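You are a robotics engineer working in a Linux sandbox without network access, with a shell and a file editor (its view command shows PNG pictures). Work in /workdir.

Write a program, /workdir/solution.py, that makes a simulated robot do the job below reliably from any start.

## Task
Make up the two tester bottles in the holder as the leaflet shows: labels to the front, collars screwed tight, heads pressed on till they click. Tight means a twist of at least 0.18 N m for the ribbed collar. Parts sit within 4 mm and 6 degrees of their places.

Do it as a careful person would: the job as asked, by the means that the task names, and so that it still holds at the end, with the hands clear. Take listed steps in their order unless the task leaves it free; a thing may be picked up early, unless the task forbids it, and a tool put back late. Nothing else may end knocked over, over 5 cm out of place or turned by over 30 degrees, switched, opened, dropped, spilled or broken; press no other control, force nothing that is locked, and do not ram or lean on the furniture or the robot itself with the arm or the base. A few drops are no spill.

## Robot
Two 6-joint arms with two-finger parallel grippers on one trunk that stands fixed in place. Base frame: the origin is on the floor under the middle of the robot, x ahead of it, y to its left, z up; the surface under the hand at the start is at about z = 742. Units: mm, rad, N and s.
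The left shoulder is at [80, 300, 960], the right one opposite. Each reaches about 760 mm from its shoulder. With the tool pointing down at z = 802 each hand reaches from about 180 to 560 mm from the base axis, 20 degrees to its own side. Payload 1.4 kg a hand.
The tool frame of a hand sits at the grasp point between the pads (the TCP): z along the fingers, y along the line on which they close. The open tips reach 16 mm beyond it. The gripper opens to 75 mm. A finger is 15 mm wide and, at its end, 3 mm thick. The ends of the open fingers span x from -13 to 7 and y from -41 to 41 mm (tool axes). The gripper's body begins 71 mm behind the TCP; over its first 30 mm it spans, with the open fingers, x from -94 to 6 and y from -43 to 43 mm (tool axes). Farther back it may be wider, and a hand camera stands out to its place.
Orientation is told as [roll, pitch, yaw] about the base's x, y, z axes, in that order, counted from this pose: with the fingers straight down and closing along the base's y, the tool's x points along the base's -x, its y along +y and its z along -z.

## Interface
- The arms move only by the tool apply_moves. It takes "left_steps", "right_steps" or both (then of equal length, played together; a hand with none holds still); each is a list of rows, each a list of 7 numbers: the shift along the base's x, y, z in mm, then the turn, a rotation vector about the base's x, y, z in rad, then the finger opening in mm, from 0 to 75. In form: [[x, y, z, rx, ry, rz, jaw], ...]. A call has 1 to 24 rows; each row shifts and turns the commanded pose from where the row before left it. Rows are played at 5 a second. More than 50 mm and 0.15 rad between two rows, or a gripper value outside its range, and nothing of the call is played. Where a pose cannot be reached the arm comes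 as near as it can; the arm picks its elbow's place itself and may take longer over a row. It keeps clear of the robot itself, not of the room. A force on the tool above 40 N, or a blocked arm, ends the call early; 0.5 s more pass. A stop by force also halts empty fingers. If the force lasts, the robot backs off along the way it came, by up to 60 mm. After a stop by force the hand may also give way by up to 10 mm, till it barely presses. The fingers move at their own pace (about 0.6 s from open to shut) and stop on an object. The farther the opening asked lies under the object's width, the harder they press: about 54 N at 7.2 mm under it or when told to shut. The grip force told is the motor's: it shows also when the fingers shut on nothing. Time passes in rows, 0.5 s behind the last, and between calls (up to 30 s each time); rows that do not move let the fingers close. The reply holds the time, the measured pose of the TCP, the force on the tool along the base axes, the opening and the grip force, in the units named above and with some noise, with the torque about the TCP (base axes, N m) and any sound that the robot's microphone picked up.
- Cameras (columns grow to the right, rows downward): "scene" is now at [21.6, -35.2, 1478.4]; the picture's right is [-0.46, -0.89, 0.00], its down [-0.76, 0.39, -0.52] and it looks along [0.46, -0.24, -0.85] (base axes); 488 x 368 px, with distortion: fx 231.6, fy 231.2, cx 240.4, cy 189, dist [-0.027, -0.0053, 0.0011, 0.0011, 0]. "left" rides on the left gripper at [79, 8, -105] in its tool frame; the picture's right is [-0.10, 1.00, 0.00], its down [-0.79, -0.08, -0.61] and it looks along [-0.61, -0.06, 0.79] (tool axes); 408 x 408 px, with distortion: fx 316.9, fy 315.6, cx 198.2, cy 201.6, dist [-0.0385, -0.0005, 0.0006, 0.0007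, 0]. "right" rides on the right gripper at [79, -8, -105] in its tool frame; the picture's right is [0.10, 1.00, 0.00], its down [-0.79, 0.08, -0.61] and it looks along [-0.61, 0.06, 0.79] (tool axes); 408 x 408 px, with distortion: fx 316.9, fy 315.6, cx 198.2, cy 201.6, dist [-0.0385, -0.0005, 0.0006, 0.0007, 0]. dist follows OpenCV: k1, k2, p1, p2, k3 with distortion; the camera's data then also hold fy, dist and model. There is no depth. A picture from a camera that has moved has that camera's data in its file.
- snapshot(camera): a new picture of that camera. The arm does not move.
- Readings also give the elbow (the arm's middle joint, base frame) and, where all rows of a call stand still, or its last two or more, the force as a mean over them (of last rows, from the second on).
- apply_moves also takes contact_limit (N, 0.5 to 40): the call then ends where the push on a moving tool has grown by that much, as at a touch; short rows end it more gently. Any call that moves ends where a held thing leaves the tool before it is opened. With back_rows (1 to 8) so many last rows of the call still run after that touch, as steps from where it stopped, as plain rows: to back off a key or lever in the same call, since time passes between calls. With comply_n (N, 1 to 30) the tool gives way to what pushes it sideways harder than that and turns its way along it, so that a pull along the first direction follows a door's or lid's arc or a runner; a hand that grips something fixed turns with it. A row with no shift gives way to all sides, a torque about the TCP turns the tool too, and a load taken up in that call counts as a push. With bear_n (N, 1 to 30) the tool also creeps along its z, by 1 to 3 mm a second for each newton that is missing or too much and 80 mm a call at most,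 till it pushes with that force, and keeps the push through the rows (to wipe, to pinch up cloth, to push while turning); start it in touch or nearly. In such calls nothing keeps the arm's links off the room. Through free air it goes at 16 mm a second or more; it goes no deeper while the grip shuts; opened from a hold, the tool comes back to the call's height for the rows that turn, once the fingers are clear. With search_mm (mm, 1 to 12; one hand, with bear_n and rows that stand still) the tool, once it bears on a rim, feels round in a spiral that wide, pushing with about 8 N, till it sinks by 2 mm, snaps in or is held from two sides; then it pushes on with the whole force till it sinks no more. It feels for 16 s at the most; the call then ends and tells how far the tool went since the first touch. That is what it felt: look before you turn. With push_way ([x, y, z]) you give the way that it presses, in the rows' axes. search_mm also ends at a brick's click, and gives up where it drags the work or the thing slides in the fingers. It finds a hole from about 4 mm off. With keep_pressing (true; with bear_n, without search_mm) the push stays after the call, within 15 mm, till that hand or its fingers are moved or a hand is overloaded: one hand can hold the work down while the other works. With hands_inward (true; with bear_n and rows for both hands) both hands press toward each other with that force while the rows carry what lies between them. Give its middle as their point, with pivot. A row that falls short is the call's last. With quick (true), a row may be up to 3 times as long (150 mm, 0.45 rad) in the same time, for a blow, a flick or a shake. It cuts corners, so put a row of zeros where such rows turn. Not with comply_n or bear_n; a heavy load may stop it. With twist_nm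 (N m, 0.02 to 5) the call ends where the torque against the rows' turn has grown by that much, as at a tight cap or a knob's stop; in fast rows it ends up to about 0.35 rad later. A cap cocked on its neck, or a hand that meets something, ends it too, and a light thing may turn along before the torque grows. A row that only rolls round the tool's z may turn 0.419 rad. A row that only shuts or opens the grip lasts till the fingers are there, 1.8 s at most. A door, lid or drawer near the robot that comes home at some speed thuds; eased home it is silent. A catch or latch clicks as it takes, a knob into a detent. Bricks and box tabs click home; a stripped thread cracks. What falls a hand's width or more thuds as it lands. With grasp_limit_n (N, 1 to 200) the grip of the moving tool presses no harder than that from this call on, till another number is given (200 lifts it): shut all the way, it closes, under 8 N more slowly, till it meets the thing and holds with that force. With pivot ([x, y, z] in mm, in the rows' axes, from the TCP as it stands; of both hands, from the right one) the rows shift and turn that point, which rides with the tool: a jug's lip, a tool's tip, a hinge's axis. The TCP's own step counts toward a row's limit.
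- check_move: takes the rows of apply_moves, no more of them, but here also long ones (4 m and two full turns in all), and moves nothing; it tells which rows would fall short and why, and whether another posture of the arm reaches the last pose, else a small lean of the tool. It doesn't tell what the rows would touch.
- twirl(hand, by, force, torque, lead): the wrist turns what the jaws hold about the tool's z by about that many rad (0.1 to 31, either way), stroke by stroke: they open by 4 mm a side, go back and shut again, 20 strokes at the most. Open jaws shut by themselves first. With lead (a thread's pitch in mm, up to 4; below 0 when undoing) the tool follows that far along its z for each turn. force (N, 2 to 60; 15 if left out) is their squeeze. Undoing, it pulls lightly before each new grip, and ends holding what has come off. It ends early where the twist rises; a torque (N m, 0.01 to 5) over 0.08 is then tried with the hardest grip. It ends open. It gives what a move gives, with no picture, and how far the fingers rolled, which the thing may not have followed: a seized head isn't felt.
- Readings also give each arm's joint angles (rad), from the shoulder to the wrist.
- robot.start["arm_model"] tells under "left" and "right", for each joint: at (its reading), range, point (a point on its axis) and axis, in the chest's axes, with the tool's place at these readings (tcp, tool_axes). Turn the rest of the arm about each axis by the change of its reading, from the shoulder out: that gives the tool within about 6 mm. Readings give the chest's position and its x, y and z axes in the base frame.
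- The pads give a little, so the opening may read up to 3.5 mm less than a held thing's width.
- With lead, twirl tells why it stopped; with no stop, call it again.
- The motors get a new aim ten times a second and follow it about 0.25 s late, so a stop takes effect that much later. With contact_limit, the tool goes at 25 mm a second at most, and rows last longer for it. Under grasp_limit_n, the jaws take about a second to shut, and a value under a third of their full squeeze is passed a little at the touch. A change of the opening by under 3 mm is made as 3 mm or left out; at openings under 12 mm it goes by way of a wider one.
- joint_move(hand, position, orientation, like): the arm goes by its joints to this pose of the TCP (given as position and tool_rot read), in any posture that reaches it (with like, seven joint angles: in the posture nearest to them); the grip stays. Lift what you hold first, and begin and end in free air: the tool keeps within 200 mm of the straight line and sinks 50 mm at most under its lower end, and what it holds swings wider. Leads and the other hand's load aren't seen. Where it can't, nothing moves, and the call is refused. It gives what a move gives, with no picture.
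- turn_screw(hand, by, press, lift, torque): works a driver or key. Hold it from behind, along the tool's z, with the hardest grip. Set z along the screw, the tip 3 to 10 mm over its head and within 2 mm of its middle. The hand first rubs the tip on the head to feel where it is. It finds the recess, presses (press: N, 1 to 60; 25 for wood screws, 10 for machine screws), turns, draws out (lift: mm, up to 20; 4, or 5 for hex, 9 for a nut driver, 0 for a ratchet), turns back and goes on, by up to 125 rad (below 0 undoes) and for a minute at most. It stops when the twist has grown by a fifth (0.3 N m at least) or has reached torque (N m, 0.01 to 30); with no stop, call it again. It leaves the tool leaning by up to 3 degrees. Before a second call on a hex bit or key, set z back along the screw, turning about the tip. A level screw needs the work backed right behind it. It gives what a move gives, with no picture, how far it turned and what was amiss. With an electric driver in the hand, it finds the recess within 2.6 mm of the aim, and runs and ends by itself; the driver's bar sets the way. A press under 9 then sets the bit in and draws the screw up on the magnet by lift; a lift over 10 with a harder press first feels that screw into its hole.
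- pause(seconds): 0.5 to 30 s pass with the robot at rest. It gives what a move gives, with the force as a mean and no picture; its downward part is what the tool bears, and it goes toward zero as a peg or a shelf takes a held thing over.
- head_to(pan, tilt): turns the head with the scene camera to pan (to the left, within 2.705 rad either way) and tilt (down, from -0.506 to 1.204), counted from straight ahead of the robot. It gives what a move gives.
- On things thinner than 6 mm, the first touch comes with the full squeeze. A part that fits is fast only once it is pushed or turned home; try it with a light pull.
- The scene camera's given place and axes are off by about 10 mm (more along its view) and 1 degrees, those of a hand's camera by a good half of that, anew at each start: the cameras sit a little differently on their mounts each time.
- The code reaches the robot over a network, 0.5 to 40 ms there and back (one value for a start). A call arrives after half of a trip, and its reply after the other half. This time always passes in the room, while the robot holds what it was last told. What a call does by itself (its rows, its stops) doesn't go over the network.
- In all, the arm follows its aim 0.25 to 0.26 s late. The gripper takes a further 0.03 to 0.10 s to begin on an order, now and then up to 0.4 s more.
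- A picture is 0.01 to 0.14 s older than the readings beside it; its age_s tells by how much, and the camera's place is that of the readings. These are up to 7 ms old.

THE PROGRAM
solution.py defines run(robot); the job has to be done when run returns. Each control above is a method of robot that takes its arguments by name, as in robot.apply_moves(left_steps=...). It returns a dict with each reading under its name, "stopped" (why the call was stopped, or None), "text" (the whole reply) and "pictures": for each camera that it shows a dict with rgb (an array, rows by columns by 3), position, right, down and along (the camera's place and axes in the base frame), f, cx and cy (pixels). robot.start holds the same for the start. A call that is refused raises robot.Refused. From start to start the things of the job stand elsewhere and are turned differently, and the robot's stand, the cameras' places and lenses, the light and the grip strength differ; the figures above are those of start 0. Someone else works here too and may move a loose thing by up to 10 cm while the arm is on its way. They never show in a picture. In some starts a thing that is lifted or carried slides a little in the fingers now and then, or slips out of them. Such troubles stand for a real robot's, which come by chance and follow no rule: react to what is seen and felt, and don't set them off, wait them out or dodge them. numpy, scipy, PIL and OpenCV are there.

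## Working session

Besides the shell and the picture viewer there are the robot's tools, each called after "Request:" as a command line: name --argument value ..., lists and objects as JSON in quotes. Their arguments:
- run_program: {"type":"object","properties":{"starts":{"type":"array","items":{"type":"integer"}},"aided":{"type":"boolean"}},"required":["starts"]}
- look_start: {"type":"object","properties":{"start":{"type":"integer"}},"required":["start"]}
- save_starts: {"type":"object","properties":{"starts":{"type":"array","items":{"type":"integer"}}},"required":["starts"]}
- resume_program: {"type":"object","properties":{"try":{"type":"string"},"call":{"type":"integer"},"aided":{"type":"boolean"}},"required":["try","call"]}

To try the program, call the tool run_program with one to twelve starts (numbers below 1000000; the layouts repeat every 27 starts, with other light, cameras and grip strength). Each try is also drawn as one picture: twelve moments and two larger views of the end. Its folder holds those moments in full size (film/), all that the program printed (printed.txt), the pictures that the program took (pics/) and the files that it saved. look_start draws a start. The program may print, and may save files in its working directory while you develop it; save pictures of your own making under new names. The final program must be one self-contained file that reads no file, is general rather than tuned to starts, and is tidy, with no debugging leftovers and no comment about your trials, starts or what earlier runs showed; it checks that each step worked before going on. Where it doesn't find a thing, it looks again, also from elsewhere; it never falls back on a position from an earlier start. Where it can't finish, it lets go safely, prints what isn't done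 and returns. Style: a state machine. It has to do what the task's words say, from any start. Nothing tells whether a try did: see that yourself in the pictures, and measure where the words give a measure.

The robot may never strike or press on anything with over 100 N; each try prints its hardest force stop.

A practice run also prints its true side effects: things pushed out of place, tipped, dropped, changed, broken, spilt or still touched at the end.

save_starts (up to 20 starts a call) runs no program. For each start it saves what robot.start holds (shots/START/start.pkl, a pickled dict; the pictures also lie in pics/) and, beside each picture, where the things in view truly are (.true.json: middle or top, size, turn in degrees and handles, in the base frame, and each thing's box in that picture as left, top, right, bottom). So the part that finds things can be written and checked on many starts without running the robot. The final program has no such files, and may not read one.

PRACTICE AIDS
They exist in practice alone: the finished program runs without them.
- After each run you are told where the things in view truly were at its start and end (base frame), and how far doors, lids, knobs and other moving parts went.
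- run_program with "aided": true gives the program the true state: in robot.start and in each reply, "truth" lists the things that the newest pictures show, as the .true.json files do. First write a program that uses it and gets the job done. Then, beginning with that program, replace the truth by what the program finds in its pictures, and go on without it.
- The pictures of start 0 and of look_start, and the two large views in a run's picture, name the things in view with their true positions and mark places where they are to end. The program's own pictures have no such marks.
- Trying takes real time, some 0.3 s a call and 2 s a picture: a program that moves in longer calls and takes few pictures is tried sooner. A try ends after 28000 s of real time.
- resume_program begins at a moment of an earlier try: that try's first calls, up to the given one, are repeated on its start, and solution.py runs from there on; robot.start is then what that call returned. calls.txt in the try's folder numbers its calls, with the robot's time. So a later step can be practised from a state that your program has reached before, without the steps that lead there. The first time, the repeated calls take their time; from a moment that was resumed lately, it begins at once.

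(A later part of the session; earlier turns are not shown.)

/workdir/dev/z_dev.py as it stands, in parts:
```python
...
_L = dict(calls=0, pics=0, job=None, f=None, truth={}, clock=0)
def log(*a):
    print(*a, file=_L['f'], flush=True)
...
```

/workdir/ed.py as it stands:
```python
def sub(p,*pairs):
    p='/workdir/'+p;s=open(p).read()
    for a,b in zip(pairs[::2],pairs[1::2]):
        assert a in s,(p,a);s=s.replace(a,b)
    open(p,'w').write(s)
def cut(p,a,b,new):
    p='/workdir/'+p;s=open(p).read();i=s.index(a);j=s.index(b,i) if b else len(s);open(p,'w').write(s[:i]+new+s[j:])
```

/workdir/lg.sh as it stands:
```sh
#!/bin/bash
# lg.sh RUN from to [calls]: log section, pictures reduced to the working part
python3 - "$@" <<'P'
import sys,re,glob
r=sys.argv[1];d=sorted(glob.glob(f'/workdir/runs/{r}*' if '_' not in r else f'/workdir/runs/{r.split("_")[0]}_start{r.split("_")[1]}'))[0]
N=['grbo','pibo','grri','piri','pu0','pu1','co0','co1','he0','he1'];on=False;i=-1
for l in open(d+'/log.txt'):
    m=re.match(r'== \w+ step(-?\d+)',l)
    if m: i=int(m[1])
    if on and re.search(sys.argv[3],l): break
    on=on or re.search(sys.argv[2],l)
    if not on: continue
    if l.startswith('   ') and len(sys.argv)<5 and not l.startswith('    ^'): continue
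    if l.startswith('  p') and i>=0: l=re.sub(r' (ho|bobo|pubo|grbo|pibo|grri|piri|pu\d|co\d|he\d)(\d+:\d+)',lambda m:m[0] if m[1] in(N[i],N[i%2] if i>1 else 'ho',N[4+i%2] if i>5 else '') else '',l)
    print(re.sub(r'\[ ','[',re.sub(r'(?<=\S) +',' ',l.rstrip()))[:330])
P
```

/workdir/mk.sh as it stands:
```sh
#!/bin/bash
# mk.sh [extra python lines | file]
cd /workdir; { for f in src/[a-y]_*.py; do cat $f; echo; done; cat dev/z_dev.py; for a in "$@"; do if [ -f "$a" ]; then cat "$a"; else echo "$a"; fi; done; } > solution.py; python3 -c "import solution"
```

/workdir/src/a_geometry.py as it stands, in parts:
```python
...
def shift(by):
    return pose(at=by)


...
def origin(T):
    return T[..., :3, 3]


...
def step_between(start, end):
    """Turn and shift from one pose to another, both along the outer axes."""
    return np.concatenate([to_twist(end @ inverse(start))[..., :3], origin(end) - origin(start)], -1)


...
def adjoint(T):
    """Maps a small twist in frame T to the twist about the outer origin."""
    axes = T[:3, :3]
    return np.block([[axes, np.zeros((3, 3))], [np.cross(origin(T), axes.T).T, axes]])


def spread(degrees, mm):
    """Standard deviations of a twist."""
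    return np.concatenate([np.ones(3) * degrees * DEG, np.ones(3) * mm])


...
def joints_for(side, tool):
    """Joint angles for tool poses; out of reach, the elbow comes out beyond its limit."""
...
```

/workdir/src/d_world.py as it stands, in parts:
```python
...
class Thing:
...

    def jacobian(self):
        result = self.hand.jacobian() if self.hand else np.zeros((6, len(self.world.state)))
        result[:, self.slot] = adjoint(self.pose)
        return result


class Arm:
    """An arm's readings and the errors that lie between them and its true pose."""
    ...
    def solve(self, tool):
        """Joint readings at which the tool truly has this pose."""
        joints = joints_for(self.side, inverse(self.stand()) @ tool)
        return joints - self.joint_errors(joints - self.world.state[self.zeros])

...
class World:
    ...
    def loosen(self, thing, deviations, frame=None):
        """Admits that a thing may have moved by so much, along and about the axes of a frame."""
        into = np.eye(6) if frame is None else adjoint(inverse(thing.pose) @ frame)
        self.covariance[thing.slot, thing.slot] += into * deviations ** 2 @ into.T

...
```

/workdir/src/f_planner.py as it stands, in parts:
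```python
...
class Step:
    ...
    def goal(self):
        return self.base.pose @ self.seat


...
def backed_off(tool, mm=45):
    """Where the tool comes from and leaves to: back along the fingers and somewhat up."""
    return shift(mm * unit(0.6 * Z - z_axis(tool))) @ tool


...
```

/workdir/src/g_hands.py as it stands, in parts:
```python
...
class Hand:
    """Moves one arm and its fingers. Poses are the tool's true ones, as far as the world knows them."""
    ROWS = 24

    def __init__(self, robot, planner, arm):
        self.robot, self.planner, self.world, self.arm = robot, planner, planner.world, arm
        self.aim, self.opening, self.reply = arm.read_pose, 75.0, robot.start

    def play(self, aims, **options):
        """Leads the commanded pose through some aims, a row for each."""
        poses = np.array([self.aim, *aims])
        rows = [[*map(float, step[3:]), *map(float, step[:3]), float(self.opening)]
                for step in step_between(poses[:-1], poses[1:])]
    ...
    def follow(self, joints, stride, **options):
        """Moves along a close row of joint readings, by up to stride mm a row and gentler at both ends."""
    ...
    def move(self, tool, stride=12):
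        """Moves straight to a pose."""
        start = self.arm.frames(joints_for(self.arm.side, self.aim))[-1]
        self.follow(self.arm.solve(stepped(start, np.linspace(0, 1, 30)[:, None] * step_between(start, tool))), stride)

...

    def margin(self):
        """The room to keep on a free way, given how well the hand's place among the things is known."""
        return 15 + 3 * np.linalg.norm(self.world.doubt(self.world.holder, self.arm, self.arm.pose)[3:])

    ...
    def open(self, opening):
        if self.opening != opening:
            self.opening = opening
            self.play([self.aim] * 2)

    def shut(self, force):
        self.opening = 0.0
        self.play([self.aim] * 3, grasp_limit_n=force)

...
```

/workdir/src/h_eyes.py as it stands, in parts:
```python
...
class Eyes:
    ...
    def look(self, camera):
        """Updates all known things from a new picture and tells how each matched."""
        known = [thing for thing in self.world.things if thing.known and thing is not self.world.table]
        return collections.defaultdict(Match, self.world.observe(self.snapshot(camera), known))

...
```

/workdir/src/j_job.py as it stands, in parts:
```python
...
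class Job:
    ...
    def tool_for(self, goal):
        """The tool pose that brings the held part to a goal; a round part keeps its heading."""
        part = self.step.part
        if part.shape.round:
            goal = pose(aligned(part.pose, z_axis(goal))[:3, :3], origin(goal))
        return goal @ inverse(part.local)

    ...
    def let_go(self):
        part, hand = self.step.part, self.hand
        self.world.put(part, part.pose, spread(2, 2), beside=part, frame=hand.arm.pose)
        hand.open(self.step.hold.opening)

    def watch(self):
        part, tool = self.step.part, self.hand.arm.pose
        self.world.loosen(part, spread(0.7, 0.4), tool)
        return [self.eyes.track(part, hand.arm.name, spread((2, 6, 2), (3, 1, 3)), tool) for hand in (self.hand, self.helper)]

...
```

```bash
cd /workdir && ./lg.sh 015 'PICK step8' 'zzzz' c | tail -40; tail -3 runs/015_start3/calls.txt | cut -c1-300; python3 - <<'P'
import json
d=json.load(open('/workdir/shots/0/pics/000_scene.true.json'))
for x in (d if isinstance(d,list) else d.get('things',d)): print(str(x)[:300])
P
```

```text
   c409 t585 r n2 d[0. 0. 0.] r[0. 0. 0.] j40 -> [416.2 -367.4 820.7] F[-0.1 -0.4 0.4] M[0.01, 0.02, 0.03] g39.9/0.0
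  p32 r he0103:86 T[-6.4 -0.8 9.2] T[-3.6 -0.1 9.1]
   c411 t587 r n5 d[10.6 0. -28.5] r[0. -0. 8.] j40 -> [427.1 -367.2 790.9] F[-1.7 1.9 0.5] M[-0.01, 0.05, -0.04] g39.9/0.1
  p33 r he0105:86 T[-5.3 -0.5 8.9] T[-3.1 0.4 8.7]
   c413 t588 r n4 d[5.6 -0.4 -17.2] r[-0. -0.1 0.1] j40 -> [433. -368. 773.5] F[-0.3 -0.3 1. ] M[0.01, 0.03, -0.03] g39.9/0.0
   c414 t589 r n2 d[-0.2 0.2 0.4] r[0. -0. 0.1] j40 -> [432.6 -367.3 772.4] F[2.7 -0.2 -1.1] M[-0.02, 0.03, -0.04] g39.9/0.1
      lag [-0. -0.3 2.3] [-1. -6.2 -4.1 12.4 -0.5 -0.1]
   c415 t590 r n2 d[-0. -0.1 0.7] r[0. 0. -0.] j40 -> [432.7 -367.3 772.5] F[1.1 0.3 -1.1] M[0.0, 0.01, -0.02] g39.9/0.1
      lag [-0.1 -0.3 2.2] [-1. -6.1 -3.6 11.9 -0.5 -0.1]
   c416 t591 r n2 d[-0. -0.1 0.7] r[0. 0. -0.] j40 -> [434.5 -366.5 774.1] F[3. -0.9 -0.7] M[0.01, 0.04, 0.01] g39.9/0.0
      lag [-1.9 -1.1 0.6] [-1.9 -5.7 4.5 3.9 4.5 -0.9]
  p34 r he0121:74 T[-5.2 -0.4 8.9] T[-3. 0.5 8.7]
   c418 t594 r n3 d[0. 0. 0.] r[0. 0. 0.] j0 {'grasp_limit_n': 30} -> [434.3 -366.7 773.9] F[0. -0.4 0.5] M[-0.05, 0.0, 0.0] g22.6/27.7
   c419 t595 r n4 d[1.2 0.6 24.5] r[0.1 -0.1 0. ] j0 -> [434.4 -366.7 797.7] F[0.4 -0.6 -2.4] M[-0.06, -0.02, -0.03] g22.6/27.7
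  p35 r he0115:88 inhand[-1.3 0.2 6.2] a[-28.7 0.8] T[-1.2 0.6 8. ] T[-2.7 0.9 8.5]
== ALIGN step8 head call420 cpu18
   c421 t600 r n21 d[9.3 334. 191.8] r[-0.4 0.5 1.9] j0 -> [446. -33.6 990. ] F[-3.4 -1.8 -1.9] M[0.03, 0.0, 0.07] g22.6/27.4
      lag [-2.3 0.9 0.5] [5.5 2.7 -8.2 14.2 5.2 9.3]
   c422 t605 l n18 d[154.6 -431.6 -57.2] r[-2.5 -32.1 -108.1] j75 -> [388.2 79.6 976.2] F[2.6 -1.3 1.7] M[0.07, 0.05, 0.01] g74.8/0.0
  p36 l grbo153:95 pu043:72 he066:84 seat[0.6 -1.4 23. ] ax[-0. -0.5] yaw0.7 btilt0.6 inhand[-0.3 0.1 4.9] a[-28.9 0.7] T[-1.2 0.4 9.2]/1 T[-2.9 0.9 9.2]
  p37 r grbo36:92 pu070:73 he0115:89 seat[0.3 0. 22.6] ax[0.3 -0.2] yaw0.7 btilt0.6 inhand[-0.2 0.2 4.9] a[-29.2 0.9] T[-1.5 2. 8.9]/1 T[-2.9 0.9 9.3]
  p38 l grbo154:95 pu043:75 he064:84 seat[-0.1 -0.1 22.8] ax[0.3 -0.2] yaw0.8 btilt0.6 inhand[0. 0.2 4.5] a[-29.2 0.9] T[-2. 1.9 9.6]/1 T[-3.1 1. 9.7]
  p38 l he063:85 seat[0.2 -0.5 23.4] ax[-1. 0.] yaw0.1 btilt0.6 inhand[-0.1 -0.2 4. ] a[-28.2 1.4] T[-2. 1.7 9.8]/1 T[-3.1 1. 9.7]
   c426 t607 r n3 d[1.9 -0.2 -9.1] r[0. -0.5 -0.6] j0 -> [446.1 -33.2 979.9] F[2.4 2.8 2.2] M[-0.05, 0.05, 0.0] g22.6/27.1
   c427 t608 r n2 d[-0. 0.1 0.5] r[-0. -0.1 -0.1] j0 -> [446. -33.2 980. ] F[2.6 1.5 1. ] M[-0.01, 0.01, 0.05] g22.6/27.3
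   c428 t609 r n2 d[0.1 0. 0.4] r[-0.1 -0. -0.1] j0 -> [446.5 -33.1 982.4] F[0. -0.7 -0.8] M[0.02, 0.01, -0.01] g22.6/27.6
   c429 t610 r n2 d[-0.1 0. -0.3] r[-0.1 -0.1 -0. ] j0 -> [446.4 -32.7 982.3] F[-2.1 -0.9 -1.1] M[-0.01, 0.0, 0.06] g22.6/27.8
  p39 r grbo54:89 pu072:74 he0115:83 seat[1.2 -0.2 14.6] ax[0.3 -0.1] yaw-0.0 btilt0.6 inhand[-0. 0.2 4.8] a[-29.3 1. ] T[-1.7 2. 9.5]/1 T[-3.1 1. 9.8]
  p39 r he0113:85 seat[4. 0.1 13.8] ax[-0.8 1.1] yaw-0.5 btilt0.6 inhand[-1.8 0.4 6.8] a[-28.6 2.3] T[0.8 2.7 8.4]/1 T[-3.1 1. 9.8]
  p40 l grbo153:95 pu043:70 he062:82 seat[0.9 -0.3 14.9] ax[0.3 -0.1] yaw0.0 btilt0.6 inhand[0.1 0.2 4.5] a[-29.4 0.9] T[-2.1 2. 10.2]/1 T[-3.1 1.1 10.2]
  p40 l he060:86 seat[1.2 -0.7 15.6] ax[-1.1 -0.4] yaw-0.8 btilt0.6 inhand[-0.1 -0.2 3.8] a[-28.1 0.9] T[-2.1 1.8 10.5]/1 T[-3.1 1.1 10.2]
   c432 t612 r n3 d[-0.5 1.2 -0.9] r[-0.2 1.2 0.8] j0 -> [446. -31.7 981.9] F[-5.4 -4. -3.2] M[0.06, -0.02, 0.02] g22.6/27.6
   c433 t613 r n2 d[-0.1 -0. -0.3] r[0. 0.1 0.1] j0 -> [446.2 -31.8 982. ] F[-2.6 -2.3 -0.9] M[0.01, -0.01, -0.07] g22.6/27.8
   c434 t614 r n2 d[-0.1 0. -0.4] r[0. 0.1 0.1] j0 -> [446.5 -31.3 981.4] F[0.2 0.5 0.9] M[0.0, 0.0, 0.02] g22.6/27.5
   c435 t615 r n2 d[-0.2 -0.1 -0.2] r[0. 0.1 0.1] j0 -> [445.6 -31.8 980.2] F[2.2 1.5 0.8] M[0.03, 0.03, -0.02] g22.6/27.7
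  p41 r grbo79:91 pu068:82 he0116:85 seat[0.1 0.4 12.2] ax[1.1 0.6] yaw0.5 btilt0.6 inhand[0.1 0.2 4.5] a[-29.2 1.1] T[-2.6 1.8 10.5]/1 T[-3.1 1.1 10.1]
  p42 l grbo153:95 pu043:65 he061:79 seat[-0.1 0.4 12.4] ax[1.1 0.5] yaw0.5 btilt0.6 inhand[0.1 0.2 4.3] a[-29.2 0.9] T[-2.9 1.7 11.2]/1 T[-3.2 1.1 10.6]
  p42 l he059:84 seat[0.3 0.1 12.9] ax[0. -0.2] yaw-0.6 btilt0.6 inhand[-0.1 -0.3 3.8] a[-28.2 0.4] T[-2.8 1.6 11.4]/1 T[-3.2 1.1 10.6]
== INSERT step8 head call437 cpu22
end calls437 pics42 cpu22
435 614.9 s apply_moves
436 614.9 s snapshot
437 615.2 s snapshot
{'name': 'green bottle', 'centre': [530.0, -23.0, 830.0], 'size': [56.0, 38.0, 160.0], 'yaw': 27.0, 'tilt': 0, 'foot_top_z': [750.0, 910.0], 'box': [155, 160, 181, 195]}
{'name': 'green neck ring', 'centre': [397.0, 76.0, 753.0], 'size': [37.0, 35.0, 12.0], 'yaw': -99.0, 'tilt': 16, 'foot_top_z': [742.0, 764.0], 'box': [152, 226, 165, 237]}
{'name': 'pump', 'centre': [417.0, -440.0, 855.0], 'size': [23.0, 23.0, 186.0], 'yaw': -104.0, 'tilt': 0, 'foot_top_z': [762.0, 948.0]}
{'name': 'pink bottle', 'centre': [531.0, 63.0, 830.0], 'size': [56.0, 38.0, 160.0], 'yaw': -104.0, 'tilt': 0, 'foot_top_z': [750.0, 910.0], 'box': [129, 169, 158, 204]}
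{'name': 'pink neck ring', 'centre': [371.0, -28.0, 753.0], 'size': [37.0, 35.0, 12.0], 'yaw': 112.0, 'tilt': 15, 'foot_top_z': [740.0, 765.0], 'box': [185, 219, 197, 230]}
{'name': 'pump', 'centre': [400.0, -508.0, 855.0], 'size': [23.0, 23.0, 186.0], 'yaw': -104.0, 'tilt': 0, 'foot_top_z': [762.0, 948.0]}
{'name': 'ribbed collar', 'centre': [342.0, -377.0, 760.0], 'size': [32.0, 30.0, 20.0], 'yaw': -104.0, 'tilt': 0, 'foot_top_z': [750.0, 770.0], 'box': [279, 183, 289, 193]}
{'name': 'pump head', 'centre': [305.0, -473.0, 761.0], 'size': [24.0, 50.0, 22.0], 'yaw': -104.0, 'tilt': 0, 'foot_top_z': [750.0, 772.0], 'box': [307, 178, 315, 191]}
{'name': 'ribbed collar', 'centre': [329.0, -428.0, 760.0], 'size': [32.0, 30.0, 20.0], 'yaw': -104.0, 'tilt': 0, 'foot_top_z': [750.0, 770.0], 'box': [292, 180, 302, 191]}
{'name': 'pump head', 'centre': [293.0, -522.0, 761.0], 'size': [24.0, 50.0, 22.0], 'yaw': -104.0, 'tilt': 0, 'foot_top_z': [750.0, 772.0], 'box': [319, 176, 328, 188]}
{'name': 'bottle holder', 'centre': [393.0, -207.0, 768.0], 'size': [220.0, 100.0, 52.0], 'yaw': -104.0, 'tilt': 0, 'foot_top_z': [742.0, 794.0], 'box': [203, 179, 269, 218]}
{'name': 'pump board', 'centre': [362.0, -462.0, 826.0], 'size': [210.0, 160.0, 168.0], 'yaw': -104.0, 'tilt': 0, 'foot_top_z': [742.0, 910.0], 'box': [266, 130, 333, 202]}
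{'name': 'bottle board', 'centre': [480.0, 23.0, 746.0], 'size': [190.0, 160.0, 8.0], 'yaw': -104.0, 'tilt': 0, 'foot_top_z': [742.0, 750.0], 'box': [139, 182, 196, 233]}
```

```bash
cd /workdir && cat > dev/e10.py <<'P'
RESUME='/workdir/runs/015_start3/st/c437_INSERT.job'
def EXPERIMENT(job):
    step,hand=job.step,job.hand
    for h in (6,3,):
        hand.move(job.tool_for(step.goal@shift(h*Z)),5); job.watch()
    for n in (5,12,20,30):
        try: hand.play([hand.aim]*10,bear_n=n,push_way=[0,0,-1])
        except Trouble: pass
        log('    ^',hand.reply['text'][:60].replace('\n','|'),'...',hand.reply['text'][-200:].replace('\n','|'))
        job.watch()
    hand.aim=hand.arm.read_pose
    job.let_go(); hand.move(backed_off(hand.arm.pose))
    job.world.loosen(step.part,spread(2,3))
    for h in (job.hand,job.helper): job.eyes.look(h.arm.name)
    log([ (x['name'],x['foot_top_z'],x['yaw'],x['tilt']) for x in _L['truth']])
P
./mk.sh dev/e10.py
```

```text
(no output)
```

Request:
resume_program --try "015_start3" --call 437 --aided true

```text
start 3: the program ran to its end; ended at 636 s after 22 calls; force stops 0; side effects: none; picture: runs/021_start3/film.png
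truly, at the start (base frame, mm): green bottle middle [513.0, 99.0, 837.0], turned -90.0 degrees; green neck ring middle [457.0, 159.0, 763.0], turned 156.0 degrees; pump middle [523.0, -308.0, 862.0], turned -90.0 degrees; pink bottle middle [513.0, 199.0, 837.0], turned -90.0 degrees; pink neck ring middle [415.0, 93.0, 763.0], turned -1.0 degrees; ribbed collar middle [435.0, -264.0, 767.0], turned -90.0 degrees; pump head middle [422.0, -366.0, 768.0], turned -90.0 degrees; ribbed collar middle [435.0, -316.0, 767.0], turned -90.0 degrees; pump head middle [421.0, -416.0, 768.0], turned -90.0 degrees; pump board middle [475.0, -343.0, 833.0], turned -90.0 degrees; bottle board middle [473.0, 149.0, 753.0], turned -90.0 degrees; bottle holder middle [443.0, -83.0, 775.0], turned -89.0 degrees; orange towel middle [667.0, 377.0, 775.0], its own corners [[717.0, 260.0, 750.0], [622.0, 385.0, 752.0], [707.0, 418.0, 786.0], [704.0, 301.0, 791.0]], 17% lying open; teal t-shirt middle [704.0, -541.0, 777.0], its own corners (two of the hem, then the upper outer ends) [[768.0, -558.0, 750.0], [737.0, -471.0, 750.0], [706.0, -445.0, 750.0], [750.0, -622.0, 750.0]], the middle of its top edge [604.0, -523.0, 751.0], 20% lying open; tester leaflet middle [751.0, -16.0, 881.0], turned -90.0 degrees
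truly, at the end (base frame, mm): green bottle middle [447.0, -33.0, 841.0], turned -89.0 degrees; green neck ring middle [446.0, -33.0, 895.0], turned 138.0 degrees; pump middle [447.0, -33.0, 866.0], turned -52.0 degrees; pink bottle middle [449.0, -134.0, 841.0], turned -88.0 degrees; pink neck ring middle [449.0, -134.0, 895.0], turned -21.0 degrees; pump middle [449.0, -134.0, 866.0], turned -59.0 degrees; ribbed collar middle [449.0, -134.0, 916.0], turned -74.0 degrees; pump head middle [435.0, -31.0, 960.0], turned -97.0 degrees; ribbed collar middle [447.0, -33.0, 916.0], turned -124.0 degrees; pump head middle [421.0, -416.0, 768.0], turned -90.0 degrees; bottle holder middle [443.0, -83.0, 775.0], turned -89.0 degrees; bottle board middle [473.0, 149.0, 753.0], turned -90.0 degrees; tester leaflet middle [751.0, -16.0, 881.0], turned -90.0 degrees; pump board middle [475.0, -343.0, 833.0], turned -90.0 degrees; orange towel middle [667.0, 377.0, 775.0], its own corners [[717.0, 260.0, 750.0], [622.0, 385.0, 752.0], [707.0, 418.0, 786.0], [704.0, 301.0, 791.0]], 17% lying open
Traceback (most recent call last):
  File "solution.py", line 1807, in run
    if EXPERIMENT: EXPERIMENT(job)
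                   ~~~~~~~~~~^^^^^
  File "solution.py", line 1828, in EXPERIMENT
    log([ (x['name'],x['foot_top_z'],x['yaw'],x['tilt']) for x in _L['truth']])
                     ~^^^^^^^^^^^^^^
KeyError: 'foot_top_z'
```

```bash
cd /workdir && sed -E 's/ (ho|bobo|pubo|pibo|piri|pu1|co1|he1)[0-9]+:[0-9]+//g' runs/021_start3/log.txt | cut -c1-420 | head -60; ls runs/021_start3/st | head -50 | tr '\n' ' '
```

```text
   c438 t616 r n3 d[ 0.1 -0.1 -7.8] r[-0.4 -0.1  0.4] j0  -> [447.3 -31.2 974.9] F[-5.  -3.5 -1.5] M[0.03, 0.04, 0.02] g22.6/27.5  
      lag [-1.5 -0.7 -2.1] [ 0.4 -5.8 16.4 -8.9 -1.7 -2.6]
  p1 r grbo94:98 grri88:78 pu059:71 co0127:74 he0119:85 seat[1.7 1.3 7.1] ax[0.8 0.4] yaw0.8 btilt0.6 inhand[-0.1  0.1  4.6] a[-29.1   0.8] T[-2.1  1.3  9.8]/1 T[-4.1  0.9 10.5]/1
  p2 l grbo162:94 grri57:69 pu033:65 co069:82 he059:83 seat[1.  1.2 7.7] ax[1.  0.2] yaw0.9 btilt0.6 inhand[0.3 0.1 4. ] a[-29.3   0.6] T[-2.8  1.3 10.6]/1 T[-3.1  1.1 10.7]
  p2 l he057:86 seat[1.6 1.1 8.3] ax[-0.2 -0.2] yaw0.6 btilt0.6 inhand[-0.3 -0.1  3.5] a[-28.1   0.4] T[-2.5  1.3 11. ]/1 T[-3.1  1.1 10.7]
   c441 t618 r n3 d[ 0.1 -0.6 -3.5] r[ 0.3 -1.1 -1.1] j0  -> [448.7 -31.2 973.2] F[0.4 0.2 3.4] M[-0.03, 0.0, 0.08] g22.6/27.9  
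      lag [-2.4 -1.1 -3.3] [ 0.2 -1.9 12.8 -0.9 -1.5  5.7]
  p3 r grbo74:94 grri89:81 pu063:57 co0130:70 he0118:81 seat[2.9 1.4 5.9] ax[-0.4  0.2] yaw0.3 btilt0.6 inhand[0.3 0.2 4.3] a[-29.4   0.8] T[-3.   1.6 10.1]/1 T[-4.   1.  11.3]/1
  p3 r he0110:86 seat[5.3 1.9 5.1] ax[-1.   0.2] yaw-0.2 btilt0.6 inhand[-1.2  0.2  6.2] a[-28.9   0.9] T[-0.8  2.2  9.1]/1 T[-4.   1.  11.3]/1
  p4 l grbo154:85 grri57:47 pu034:41 co072:62 he059:82 seat[3.1 1.5 6. ] ax[-0.6 -0.1] yaw0.1 btilt0.6 inhand[0.1 0.1 4.4] a[-29.2   0.5] T[-3.   1.8 10.5]/1 T[-4.1  1.1 11.7]/1
  p4 l he059:84 seat[3.4 1.1 6.5] ax[-1.6 -0.4] yaw-0.9 btilt0.6 inhand[-0.1 -0.3  3.9] a[-28.3   0.4] T[-2.9  1.6 10.8]/1 T[-4.1  1.1 11.7]/1
   c444 t622 r n10 d[0. 0. 0.] r[0. 0. 0.] j0 {'bear_n': 5, 'push_way': [0, 0, -1]} -> [450.4 -30.5 969.9] F[-1.1 -2.   5. ] M[0.03, 0.05, 0.01] g22.6/27.7  
      lag [-4.1 -1.8  0. ] [-0.7  1.9 -9.8 29.  -7.1  4.3]
    ^ clock: 621.6|left_position: [388.1, 79.7, 976.0]|left_tool_r ... right joints allow a turn about the tool's z of: [1.571, -2.618]|chest position: [-0.2, 0.0, 960.1]|chest axes: [[1.0, 0.0, 0.0001], [0.0, 1.0, 0.0], [-0.0001, 0.0, 1.0]]|head pan, tilt: [-0.002, 1.0]
  p5 r grbo66:81 grri91:75 pu067:39 co0136:60 he0112:83 seat[5.5 1.4 3.1] ax[-1.2 -0.3] yaw-0.2 btilt0.6 inhand[0.1 0.1 4.7] a[-29.4   0.4] T[-2.7  1.6 10.8]/2 T[-4.1  0.  12. ]/2
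  p5 r he0106:83 seat[7.8 1.7 2.4] ax[-2.   1.1] yaw-0.4 btilt0.6 inhand[-1.4  0.4  6.4] a[-28.9   1.9] T[-0.5  2.3  9.9]/2 T[-4.1  0.  12. ]/2
  p6 l grbo154:63 grri57:30 pu035:19 co069:45 he056:76 seat[5.1 1.3 3.4] ax[-1.  -0.5] yaw-0.1 btilt0.6 inhand[0.2 0.  4.3] a[-29.5   0.2] T[-3.1  1.7 11.7]/2 T[-4.1  0.3 12.6]/2
  p6 l he052:82 seat[5.6 1.3 4.2] ax[-2.3 -0.8] yaw-0.5 btilt0.6 inhand[-0.4 -0.1  3.8] a[-28.4   0.1] T[-2.8  1.8 12.2]/2 T[-4.1  0.3 12.6]/2
   c447 t625 r n10 d[0. 0. 0.] r[0. 0. 0.] j0 {'bear_n': 12, 'push_way': [0, 0, -1]} -> [455.2 -29.  965.6] F[-0.2 -0.5 13.3] M[-0.01, 0.04, 0.02] g22.6/27.5  
      lag [-8.9 -3.3  4.3] [  0.    8.9 -47.1  87.5 -14.7   6.4]
    ^ clock: 625.2|left_position: [388.1, 79.7, 976.0]|left_tool_r ... |right joints allow a turn about the tool's z of: [1.571, -1.92]|chest position: [-0.3, 0.0, 960.1]|chest axes: [[1.0, 0.0, 0.0003], [0.0, 1.0, 0.0], [-0.0003, 0.0, 1.0]]|head pan, tilt: [-0.002, 1.0]
  p7 r grbo47:58 grri97:26 pu065:47 co0137:38 he0116:81 seat[11.1  3.2  0.1] ax[-2.8 -1.9] yaw-0.6 btilt0.6 inhand[ 0.1 -0.   4.6] a[-29.3  -0.6] T[-2.2  1.6 10.8]/3 T[-5.9  0.4 13.4]/3
  p7 r he0114:82 seat[12.8  3.5 -0.5] ax[-3.1 -1.4] yaw-0.7 btilt0.6 inhand[-1.   0.1  6.1] a[-29.1   0. ] T[-0.6  2.  10.2]/3 T[-5.9  0.4 13.4]/3
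  p8 l grbo162:24 grri57:21 pu038:17 co069:36 he053:76 seat[10.9  3.2  0.4] ax[-2.9 -2.1] yaw-0.6 btilt0.6 inhand[ 0.2 -0.1  4.4] a[-29.2  -0.7] T[-2.6  1.6 11.5]/3 T[-6.1  0.5 13.8]/3
  p8 l he054:83 seat[11.4  3.9  0.9] ax[-3.8 -3.7] yaw0.2 btilt0.6 inhand[-0.3  0.1  4.2] a[-28.2  -2.2] T[-2.3  1.8 11.7]/3 T[-6.1  0.5 13.8]/3
   c450 t629 r n10 d[0. 0. 0.] r[0. 0. 0.] j0 {'bear_n': 20, 'push_way': [0, 0, -1]} -> [455.7 -29.  958.6] F[-4.  -3.2 19.6] M[-0.05, 0.14, -0.01] g22.6/27.6  {'heard': 'snap'}
      lag [-9.4 -3.3 11.3] [ -1.9  15.9 -89.3 132.8 -22.3   5.1]
    ^ clock: 628.6|left_position: [388.1, 79.7, 976.0]|left_tool_r ... a turn about the tool's z of: [1.571, -1.571]|chest position: [-0.5, 0.0, 960.1]|chest axes: [[1.0, 0.0, 0.0005], [0.0, 1.0, 0.0001], [-0.0005, -0.0001, 1.0]]|head pan, tilt: [-0.002, 1.0]|heard: snap
  p9 r grbo66:26 grri98:26 pu057:24 co0140:49 he0107:83 seat[12.5  3.8 -5.9] ax[-3.4 -2.9] yaw-0.8 btilt0.6 inhand[ 0.1 -0.1  4.7] a[-29.5  -1.4] T[-1.2  1.1 11.1]/4 T[-6.1  0.5 13.8]/4
  p9 r he0103:82 seat[12.8  3.7 -6.1] ax[-3.2 -2. ] yaw-0.7 btilt0.6 inhand[-0.1 -0.   5.1] a[-29.8  -0.5] T[-0.8  1.2 11. ]/4 T[-6.1  0.5 13.8]/4
  p10 l grbo162:17 grri57:25 pu028:13 co069:40 he045:84 seat[11.3  3.7 -5.3] ax[-3.2 -3. ] yaw-0.7 btilt0.6 inhand[ 0.6 -0.2  4. ] a[-29.6  -1.5] T[-2.3  1.1 12.2]/4 T[-6.2  0.6 14.3]/4
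  p10 l he050:81 seat[11.6  3.6 -4.9] ax[-4.  -3.4] yaw-0.8 btilt0.6 inhand[ 0.4 -0.3  3.7] a[-28.9  -1.8] T[-2.3  1.  12.4]/4 T[-6.2  0.6 14.3]/4
   c453 t632 r n10 d[0. 0. 0.] r[0. 0. 0.] j0 {'bear_n': 30, 'push_way': [0, 0, -1]} -> [464.5 -27.3 945.9] F[-6.5 -3.5 27.6] M[-0.1, 0.01, 0.01] g22.6/27.3  
      lag [-18.2  -5.   24. ] [  -2.5   15.4 -157.1  244.8  -45.5   15.7]
    ^ clock: 632.2|left_position: [388.1, 79.7, 976.0]|left_tool_r ... ints allow a turn about the tool's z of: [1.571, -1.396]|chest position: [-0.5, -0.2, 960.1]|chest axes: [[1.0, 0.0, 0.0006], [0.0, 1.0, 0.0001], [-0.0006, -0.0001, 1.0]]|head pan, tilt: [-0.002, 1.0]
  p11 r grbo92:19 grri104:30 pu059:35 co0134:41 he093:46 seat[ 20.4   5.  -18.7] ax[-5.7 -3.2] yaw-0.7 btilt0.6 inhand[ 0.6 -0.2  4. ] a[-29.6  -1.5] T[-2.7  0.3 -2.8]/10 T[-8.2 -0.4 14.3]/6
  p11 r he095:71 seat[ 17.3   4.1 -17.2] ax[10.   1.8] yaw-1.1 btilt0.6 inhand[-1.2  0.1  3.7] a[-42.2   1. ] T[-2.7  0.5  2.1]/10 T[-8.2 -0.4 14.2]/6
  p12 l grbo162:18 grri57:16 pu037:13 co069:23 he052:22 seat[ 17.3   4.1 -17.2] ax[10.   1.8] yaw-1.1 btilt0.6 inhand[-1.2  0.1  3.7] a[-42.2   1. ] T[-2.8  0.6  3.1]/10 T[-8.3 -0.4 15.3]/6
  p12 l he045:86 seat[18.3  4.3 -8.2] ax[9.2 1.3] yaw-0.5 btilt0.6 inhand[-6.7  0.1 -2.8] a[-41.7   0.7] T[-2.   0.6 12. ]/10 T[-8.3 -0.4 15.3]/6
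   c456 t634 r n2 d[0. 0. 0.] r[0. 0. 0.] j40  -> [448.3 -31.7 921.7] F[0.9 0.8 1.7] M[0.0, -0.09, 0.02] g39.8/0.1  
      lag [16.4  4.3 24. ] [  1.4 -32.2 -10.4 -56.1  40.8  -7.3]
   c457 t636 r n5 d[-31.1  -7.3  18.5] r[-1.6  5.8  0.8] j40  -> [416.4 -40.3 937.3] F[3.7 1.6 0.6] M[0.02, -0.06, -0.02] g39.8/0.1  
      lag [17.2  5.7 26.9] [  3.  -30.4 -34.2 -37.1  42.5  -7.6]
  p13 r grbo230:90 grri86:86 pu063:51 co0115:88 he0107:62 seat[ 9.4  1.3 -3.2] ax[8.7 2.5] yaw-5.3 btilt0.6 T[ 7.2  3.8 10.7] T[-3.2  1.5 12.1]
  p14 l grbo154:96 grri56:65 pu024:54 co062:71 he038:9 seat[ 9.4  1.4 -3.3] ax[8.7 2.5] yaw-5.3 btilt0.6 T[ 7.3  3.7 10.6] T[-3.2  1.4 12.1]
Traceback (most recent call last):
  File "solution.py", line 1807, in run
    if EXPERIMENT: EXPERIMENT(job)
                   ~~~~~~~~~~^^^^^
  File "solution.py", line 1828, in EXPERIMENT
    log([ (x['name'],x['foot_top_z'],x['yaw'],x['tilt']) for x in _L['truth']])
                     ~^^^^^^^^^^^^^^
KeyError: 'foot_top_z'

end calls459 pics14 cpu8
p001.job p001.pkl p002.job p002.pkl p003.job p003.pkl p004.job p004.pkl p005.job p005.pkl p006.job p006.pkl p007.job p007.pkl p008.job p008.pkl p009.job p009.pkl p010.job p010.pkl p011.job p011.pkl p012.job p012.pkl p013.job p013.pkl p014.job p014.pkl 
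```

```bash
cd /workdir && cat dev/zoom.py | head -30; python3 dev/zoom.py 021 4 300 2:he0:40:0 6:he0:40:0 8:he0:40:0 10:he0:40:0 12:he0:40:0 14:he0:40:0 13:he0:40:0 o2:he0:40:0
```

```text
# zoom.py RUN COLS SIZE n:thing[:half_mm[:z]] ... ; prefix o to overlay
from core import *
r,cols,S=sys.argv[1],int(sys.argv[2]),int(sys.argv[3]);ims=[]
for a in sys.argv[4:]:
    a=a.split(':');ov=a[0][0]=='o';job,pic=replay(r,a[0].lstrip('o'));w=job.world
    ts=[t for t in w.things[1:] if t.known];w.observe(pic,ts)
    t=[t for t in w.things if short(t)==a[1]][0];half=float(a[2]) if len(a)>2 else 30
    c=carry(inverse(w.camera_pose(pic))@t.pose,float(a[3])*Z if len(a)>3 else t.shape.middle);p=pic.project(c);k=S/2/(half*pic.focal[0]/c[2])*(1 if pic.camera=='scene' else -1)
    M=np.array([[k,0,S/2-k*p[0]],[0,k,S/2-k*p[1]]]);im=cv2.warpAffine(pic.rgb,M,(S,S),flags=cv2.INTER_CUBIC)
    im=(255*(im/255)**.7).astype(np.uint8)
    if ov:
        for q in w.outline(pic,ts)[0].pixel@M[:,:2].T+M[:,2]: cv2.circle(im,tuple((q*8).astype(int)),6,(255,0,0),-1,cv2.LINE_AA,3)
    cv2.putText(im,':'.join(a),(3,14),0,.5,(0,255,255),1);ims.append(im)
sheet(ims,cols)
```

View /tmp/m.png

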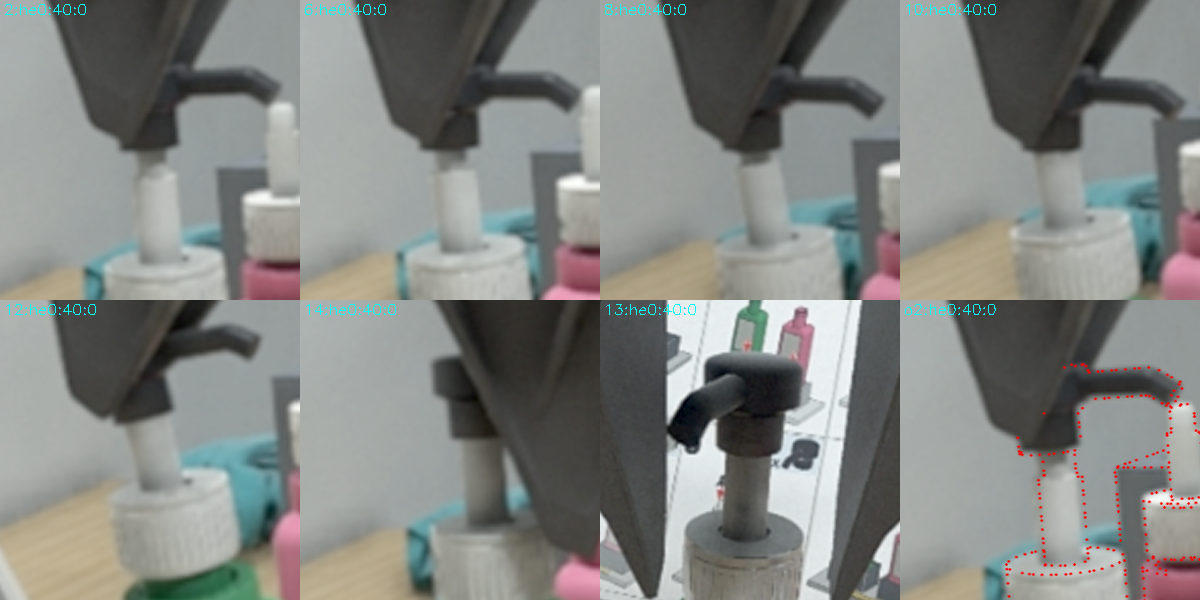

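```bash
cd /workdir && python3 - <<'P'
from ed import *
sub('src/d_world.py','''    def jacobian(self):
        frames = self.frames(self.joints)
        axes = (-self.side * Z, Y, Y, Y, -self.side * X, -self.side * Z)
        by_joint = np.column_stack([adjoint(frame)[:, :3] @ axis for frame, axis in zip(frames[:5] + frames[4:5], axes)])
        result = np.zeros((6, len(self.world.state)))
''','''    def joint_twists(self):
        frames = self.frames(self.joints)
        axes = (-self.side * Z, Y, Y, Y, -self.side * X, -self.side * Z)
        return np.column_stack([adjoint(frame)[:, :3] @ axis for frame, axis in zip(frames[:5] + frames[4:5], axes)])

    def jacobian(self):
        by_joint = self.joint_twists()
        result = np.zeros((6, len(self.world.state)))
''')
sub('src/g_hands.py','''    ROWS = 24
''','''    ROWS = 24
    GIVE_PER_NM = 1 / np.array([80, 80, 80, 10, 10, 10]) + Arm.SAG_PER_NM
''','''    def margin(self):''','''    def bear_down(self, tool, newtons):
        """Aims so far past a pose that the soft joints, standing in it, press straight down with a force."""
        force = -newtons * Z
        torques = np.concatenate([np.cross(origin(self.arm.pose), force), force]) @ self.arm.joint_twists() / 1000
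        self.follow(np.array([joints_for(self.arm.side, self.aim), self.arm.solve(tool) + self.GIVE_PER_NM * torques]), 12)

    def margin(self):''')
P
cat > dev/e10.py <<'P'
RESUME='/workdir/runs/015_start3/st/c437_INSERT.job'
def EXPERIMENT(job):
    step,hand=job.step,job.hand
    hand.move(job.tool_for(step.goal@shift(7*Z)),5); job.watch()
    hand.shut(45)
    seat=job.tool_for(step.goal)
    for n in range(3,36,3):
        hand.bear_down(shift((origin(hand.arm.pose)-origin(seat))*Z)@seat,n)
        log('   dev',step_between(seat,hand.arm.pose)*[57,57,57,1,1,1])
        if n%9==0: job.watch()
        if hand.reply.get('heard'): break
    job.watch()
    hand.bear_down(seat,0)
    job.watch()
    job.let_go(); hand.move(backed_off(hand.arm.pose))
    job.world.loosen(step.part,spread(2,3))
    for h in (job.hand,job.helper): job.eyes.look(h.arm.name)
    log([ x for x in _L['truth'] if 'head' in x['name']])
P
./mk.sh dev/e10.py
```

```text
(no output)
```

Request:
resume_program --try "015_start3" --call 437 --aided true

```text
start 3: the program ran to its end; ended at 627 s after 15 calls; force stops 0; side effects: none; picture: runs/022_start3/film.png
truly, at the start (base frame, mm): green bottle middle [513.0, 99.0, 837.0], turned -90.0 degrees; green neck ring middle [457.0, 159.0, 763.0], turned 156.0 degrees; pump middle [523.0, -308.0, 862.0], turned -90.0 degrees; pink bottle middle [513.0, 199.0, 837.0], turned -90.0 degrees; pink neck ring middle [415.0, 93.0, 763.0], turned -1.0 degrees; ribbed collar middle [435.0, -264.0, 767.0], turned -90.0 degrees; pump head middle [422.0, -366.0, 768.0], turned -90.0 degrees; ribbed collar middle [435.0, -316.0, 767.0], turned -90.0 degrees; pump head middle [421.0, -416.0, 768.0], turned -90.0 degrees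; pump board middle [475.0, -343.0, 833.0], turned -90.0 degrees; bottle board middle [473.0, 149.0, 753.0], turned -90.0 degrees; bottle holder middle [443.0, -83.0, 775.0], turned -89.0 degrees; orange towel middle [667.0, 377.0, 775.0], its own corners [[717.0, 260.0, 750.0], [622.0, 385.0, 752.0], [707.0, 418.0, 786.0], [704.0, 301.0, 791.0]], 17% lying open; teal t-shirt middle [704.0, -541.0, 777.0], its own corners (two of the hem, then the upper outer ends) [[768.0, -558.0, 750.0], [737.0, -471.0, 750.0], [706.0, -445.0, 750.0], [750.0, -622.0, 750.0]], the middle of its top edge [604.0, -523.0, 751.0], 20% lying open; tester leaflet middle [751.0, -16.0, 881.0], turned -90.0 degrees
truly, at the end (base frame, mm): green bottle middle [447.0, -33.0, 841.0], turned -89.0 degrees; green neck ring middle [448.0, -32.0, 895.0], turned 124.0 degrees; pump middle [448.0, -32.0, 866.0], turned -44.0 degrees; pink bottle middle [449.0, -133.0, 841.0], turned -90.0 degrees; pink neck ring middle [449.0, -133.0, 895.0], turned -22.0 degrees; pump middle [450.0, -133.0, 866.0], turned -60.0 degrees; ribbed collar middle [449.0, -133.0, 916.0], turned -75.0 degrees; pump head middle [435.0, -33.0, 960.0], turned -89.0 degrees; ribbed collar middle [447.0, -33.0, 916.0], turned -124.0 degrees; pump head middle [421.0, -416.0, 768.0], turned -90.0 degrees; bottle board middle [473.0, 149.0, 753.0], turned -90.0 degrees; bottle holder middle [443.0, -83.0, 775.0], turned -89.0 degrees; tester leaflet middle [751.0, -16.0, 881.0], turned -90.0 degrees; pump board middle [475.0, -343.0, 833.0], turned -90.0 degrees; orange towel middle [667.0, 377.0, 775.0], its own corners [[717.0, 260.0, 750.0], [622.0, 385.0, 752.0], [707.0, 418.0, 786.0], [704.0, 301.0, 791.0]], 17% lying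 open
```

```bash
cd /workdir && sed -E 's/ (ho|bobo|pubo|pibo|piri|pu1|co1|he1)[0-9]+:[0-9]+//g; s/ +/ /g' runs/022_start3/log.txt | cut -c1-260 | head -70
```

```text
 c438 t616 r n3 d[ 0.1 -0.1 -6.8] r[-0.4 -0.1 0.4] j0 -> [446.7 -31.4 975.1] F[-5.6 -3.8 -0.6] M[0.08, -0.08, -0.04] g22.6/27.7 
 p1 r grbo93:93 grri87:42 pu060:62 co0130:88 he0120:84 seat[1.3 1.3 7.6] ax[1. 0.3] yaw0.9 btilt0.6 inhand[0. 0.1 4.5] a[-29.2 0.7] T[-2.5 1.4 10.1]/1 T[-3.2 1.1 10.3]
 p1 r he0112:87 seat[3.7 1.7 6.7] ax[0.4 0.4] yaw0.5 btilt0.6 inhand[-1.5 0.2 6.5] a[-28.8 1. ] T[-0.3 2. 9. ]/1 T[-3.2 1.1 10.3]
 p2 l grbo154:96 grri57:38 pu035:54 co072:87 he060:84 seat[0.8 1.2 8. ] ax[ 1.1 -0. ] yaw0.9 btilt0.6 inhand[0.2 0.1 4.1] a[-29.2 0.5] T[-3.1 1.3 10.8]/1 T[-3.2 1.1 10.5]
 p2 l he058:85 seat[1.2 1. 8.6] ax[-0.1 0.1] yaw0.6 btilt0.6 inhand[-0.1 -0.1 3.5] a[-28.2 0.9] T[-2.9 1.2 11.1]/1 T[-3.2 1.1 10.5]
 c441 t619 r n3 d[0. 0. 0.] r[0. 0. 0.] j0 {'grasp_limit_n': 45} -> [447.1 -31. 975.2] F[2.7 2.3 3.1] M[0.01, 0.04, 0.0] g22.6/44.7 
 c442 t620 r n3 d[ -6.9 -5. -12.5] r[-1.5 1.4 -0.8] j0 -> [447.1 -32.6 968.4] F[-3.1 -3.2 3.4] M[0.02, -0.08, 0.02] g22.6/44.7 
 lag [-7.9 -4.1 -6.7] [ 1.9 2.1 12.2 26.7 -1.7 8.5]
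 dev [-0.5 0.6 0.4 0.9 -0.1 1.5]
 c443 t621 r n3 d[ -7.7 -4.2 -19.6] r[-1.5 2.6 0.1] j0 -> [447.6 -32.4 957.8] F[-0.6 0.4 15.2] M[0.01, -0.02, 0.01] g22.6/44.8 {'heard': 'snap'}
 lag [-16.2 -8.5 -15.7] [ 1.1 20.6 6.6 69.9 -13.1 4.9]
 dev [-0.5 0.4 0.2 1.4 0. -9.3]
 p3 r grbo150:52 grri93:26 pu027:71 co0127:48 he0109:81 seat[ 3.5 -0.2 -7.3] ax[0.1 0.2] yaw-0.0 btilt0.6 inhand[0.3 0.1 4.4] a[-29.5 0.2] T[-2.5 1.1 10.3]/1 T[-4.2 1.2 14.5]/1
 p3 r he0112:81 seat[ 5.5 0.2 -7.9] ax[-0.5 0.6] yaw-0.3 btilt0.6 inhand[-0.9 0.2 5.9] a[-29. 0.7] T[-0.7 1.6 9.5]/1 T[-4.2 1.2 14.5]/1
 p4 l grbo154:73 grri57:13 pu022:60 co069:20 he050:82 seat[ 3. -0.3 -6.9] ax[0.2 0.2] yaw-0.0 btilt0.6 inhand[0.6 0. 3.9] a[-29.5 0.2] T[-3.1 1.2 11.2]/1 T[-4.3 1.3 15.1]/1
 p4 l he050:83 seat[ 3.4 -0.2 -6.4] ax[-1. -0.1] yaw-0.0 btilt0.6 inhand[ 0.2 -0. 3.5] a[-28.5 0.1] T[-2.9 1.2 11.5]/1 T[-4.3 1.3 15.1]/1
 c446 t623 r n4 d[13. 8.1 21.9] r[ 3. -4.7 -0.2] j0 -> [448.1 -32.4 965.7] F[-3.2 -2.7 0.4] M[0.0, -0.04, 0.01] g22.6/44.1 
 lag [-3.6 -0.4 -1.7] [ 1.5 -7.4 15.4 -1.2 -5.9 4. ]
 p5 r grbo128:89 grri92:67 pu028:85 co0132:85 he0118:82 seat[ 2. -0.3 -1.4] ax[0.3 0.1] yaw0.1 btilt0.6 inhand[0.4 0. 4.2] a[-29.6 0.1] T[-3. 1.2 10.5]/1 T[-3.2 1.3 11.8]
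 p5 r he0110:83 seat[ 4.1 0.1 -2.1] ax[-0.3 0.5] yaw-0.2 btilt0.6 inhand[-0.9 0.2 5.8] a[-29.1 0.6] T[-1. 1.7 9.6]/1 T[-3.2 1.3 11.8]
 p6 l grbo154:94 grri57:30 pu024:59 co067:63 he058:77 seat[ 2.2 -0.3 -1.2] ax[ 0.3 -0.1] yaw0.0 btilt0.6 inhand[0.3 0. 4.2] a[-29.5 -0. ] T[-3.1 1.4 10.6]/1 T[-3.4 1.5 11.8]/1
 p6 l he056:85 seat[ 2.8 -0.4 -0.5] ax[-0.8 -0.3] yaw-0.8 btilt0.6 inhand[-0.3 -0.3 3.7] a[-28.5 -0.1] T[-2.6 1.4 11.1]/1 T[-3.4 1.5 11.8]/1
 c449 t626 r n2 d[0. 0. 0.] r[0. 0. 0.] j40 -> [446.5 -33.3 964.2] F[-1.4 -2. -0.9] M[-0.04, -0.04, -0.03] g39.8/0.0 
 lag [-2. 0.5 -0.2] [ 2.6 -7.5 12.2 -6.1 -1.6 3. ]
 c450 t627 r n5 d[-12.3 -3.3 42.7] r[-0.2 0. -0. ] j40 -> [ 431.5 -34.5 1005.4] F[ 0.6 -0.9 -1.2] M[0.03, -0.05, 0.02] g39.8/0.1 
 lag [ 0.6 -1.6 1.3] [ -3.4 -10.5 12.5 -10.8 0.3 -1.6]
 p7 r grbo50:91 grri77:56 pu023:57 co0106:89 he095:82 seat[ 3.7 0.2 -1.6] ax[-1.4 -0. ] yaw-0.4 btilt0.6 T[-1. 3.1 9.2]/1 T[-3.6 1.7 11.2]
 p8 l grbo154:96 grri57:44 pu029:53 co072:92 he083:82 seat[ 0.8 -0.3 0.3] ax[-1.1 -0.6] yaw-0.3 btilt0.6 T[-3.8 2.6 11.8]/1 T[-3.6 1.8 11.7]
[{'name': 'pump head', 'centre': [435.0, -33.0, 960.0], 'size': [24.0, 50.0, 22.0], 'yaw': -89.0, 'tilt': 1, 'foot_top_z': [948.0, 971.0]}, {'name': 'pump head', 'centre': [421.0, -416.0, 768.0], 'size': [24.0, 50.0, 22.0], 'yaw': -90.0, 'tilt': 0, 'foot_top_z
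end calls452 pics8 cpu5
```

```bash
cd /workdir && cat dev/e9.py; for r in 017 018 019 020; do echo $r; grep -h '\^' runs/${r}_*/log.txt | cut -c1-150 | head -32; done
```

```text
RESUME='/workdir/runs/015_start3/st/c299_TIGHTEN.job'
def EXPERIMENT(job):
    st,w=job.step,job.world;_L['calls']=329
    for a,h in job.hands.items(): a.take_readings(job.robot.start);h.aim=a.read_pose;h.opening=48
    arm,tools=job.planner.stroke(st);h=job.hands[arm];job.transfer=Transfer(arm,None);c=origin(st.goal);base=tools[0]
    h.move(base);S=dict(a=0);rng=np.random.default_rng(1)
    def go(by,deg,**o):
        a0=S['a'];S['a']+=by;n=int(np.ceil(abs(by)/deg))+1
        J=arm.solve(np.array([turn_about(c,Z,a*DEG)@base for a in np.linspace(a0,S['a'],n)]))
        try: h.play(link_frames(arm.side,J[1:])[-1],**o)
        except Trouble: S['a']=to_twist(arm.pose@inverse(base))[2]/DEG;return 'stop'
    def tr():
        T=job.robot._r.snapshot(camera='left')['truth'];_L['calls']+=1
        d={x['name'][:4]:x['yaw'] for x in T if abs(x['centre'][1]+33)<10 and 'ring' not in x['name']}
        S['y']=-((d['ribb']-d['gree']-90+20)%360-380)-128
        return f"{S['y']:.0f}/{d.get('pump',0)-d['gree']:.0f}"
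    def regrip(to): h.open(48);go(to-S['a']+.01,8);h.shut(45)
    for k in range(48):
        v=(.2,.3,.2,.3,.2,.5)[k%6] if k<12 else (.2,.3,.2)[k%3]
        h.shut(45);o=[v,go(-105-S['a'],5,twist_nm=v),tr()]
        h.open(48);go(-100-S['a']+.01,8);o+=['open',tr()];h.shut(45)
        if k<12:
            for i in range(7): go(1.5,9);o.append(h.moment()[2])
            o+=[tr(),arm.gap]
        log('S',*o)
        go(min(S['y']+25,85),5);h.open(48);go(-rng.uniform(0,35)-S['a'],8)
017
018
019
020
```

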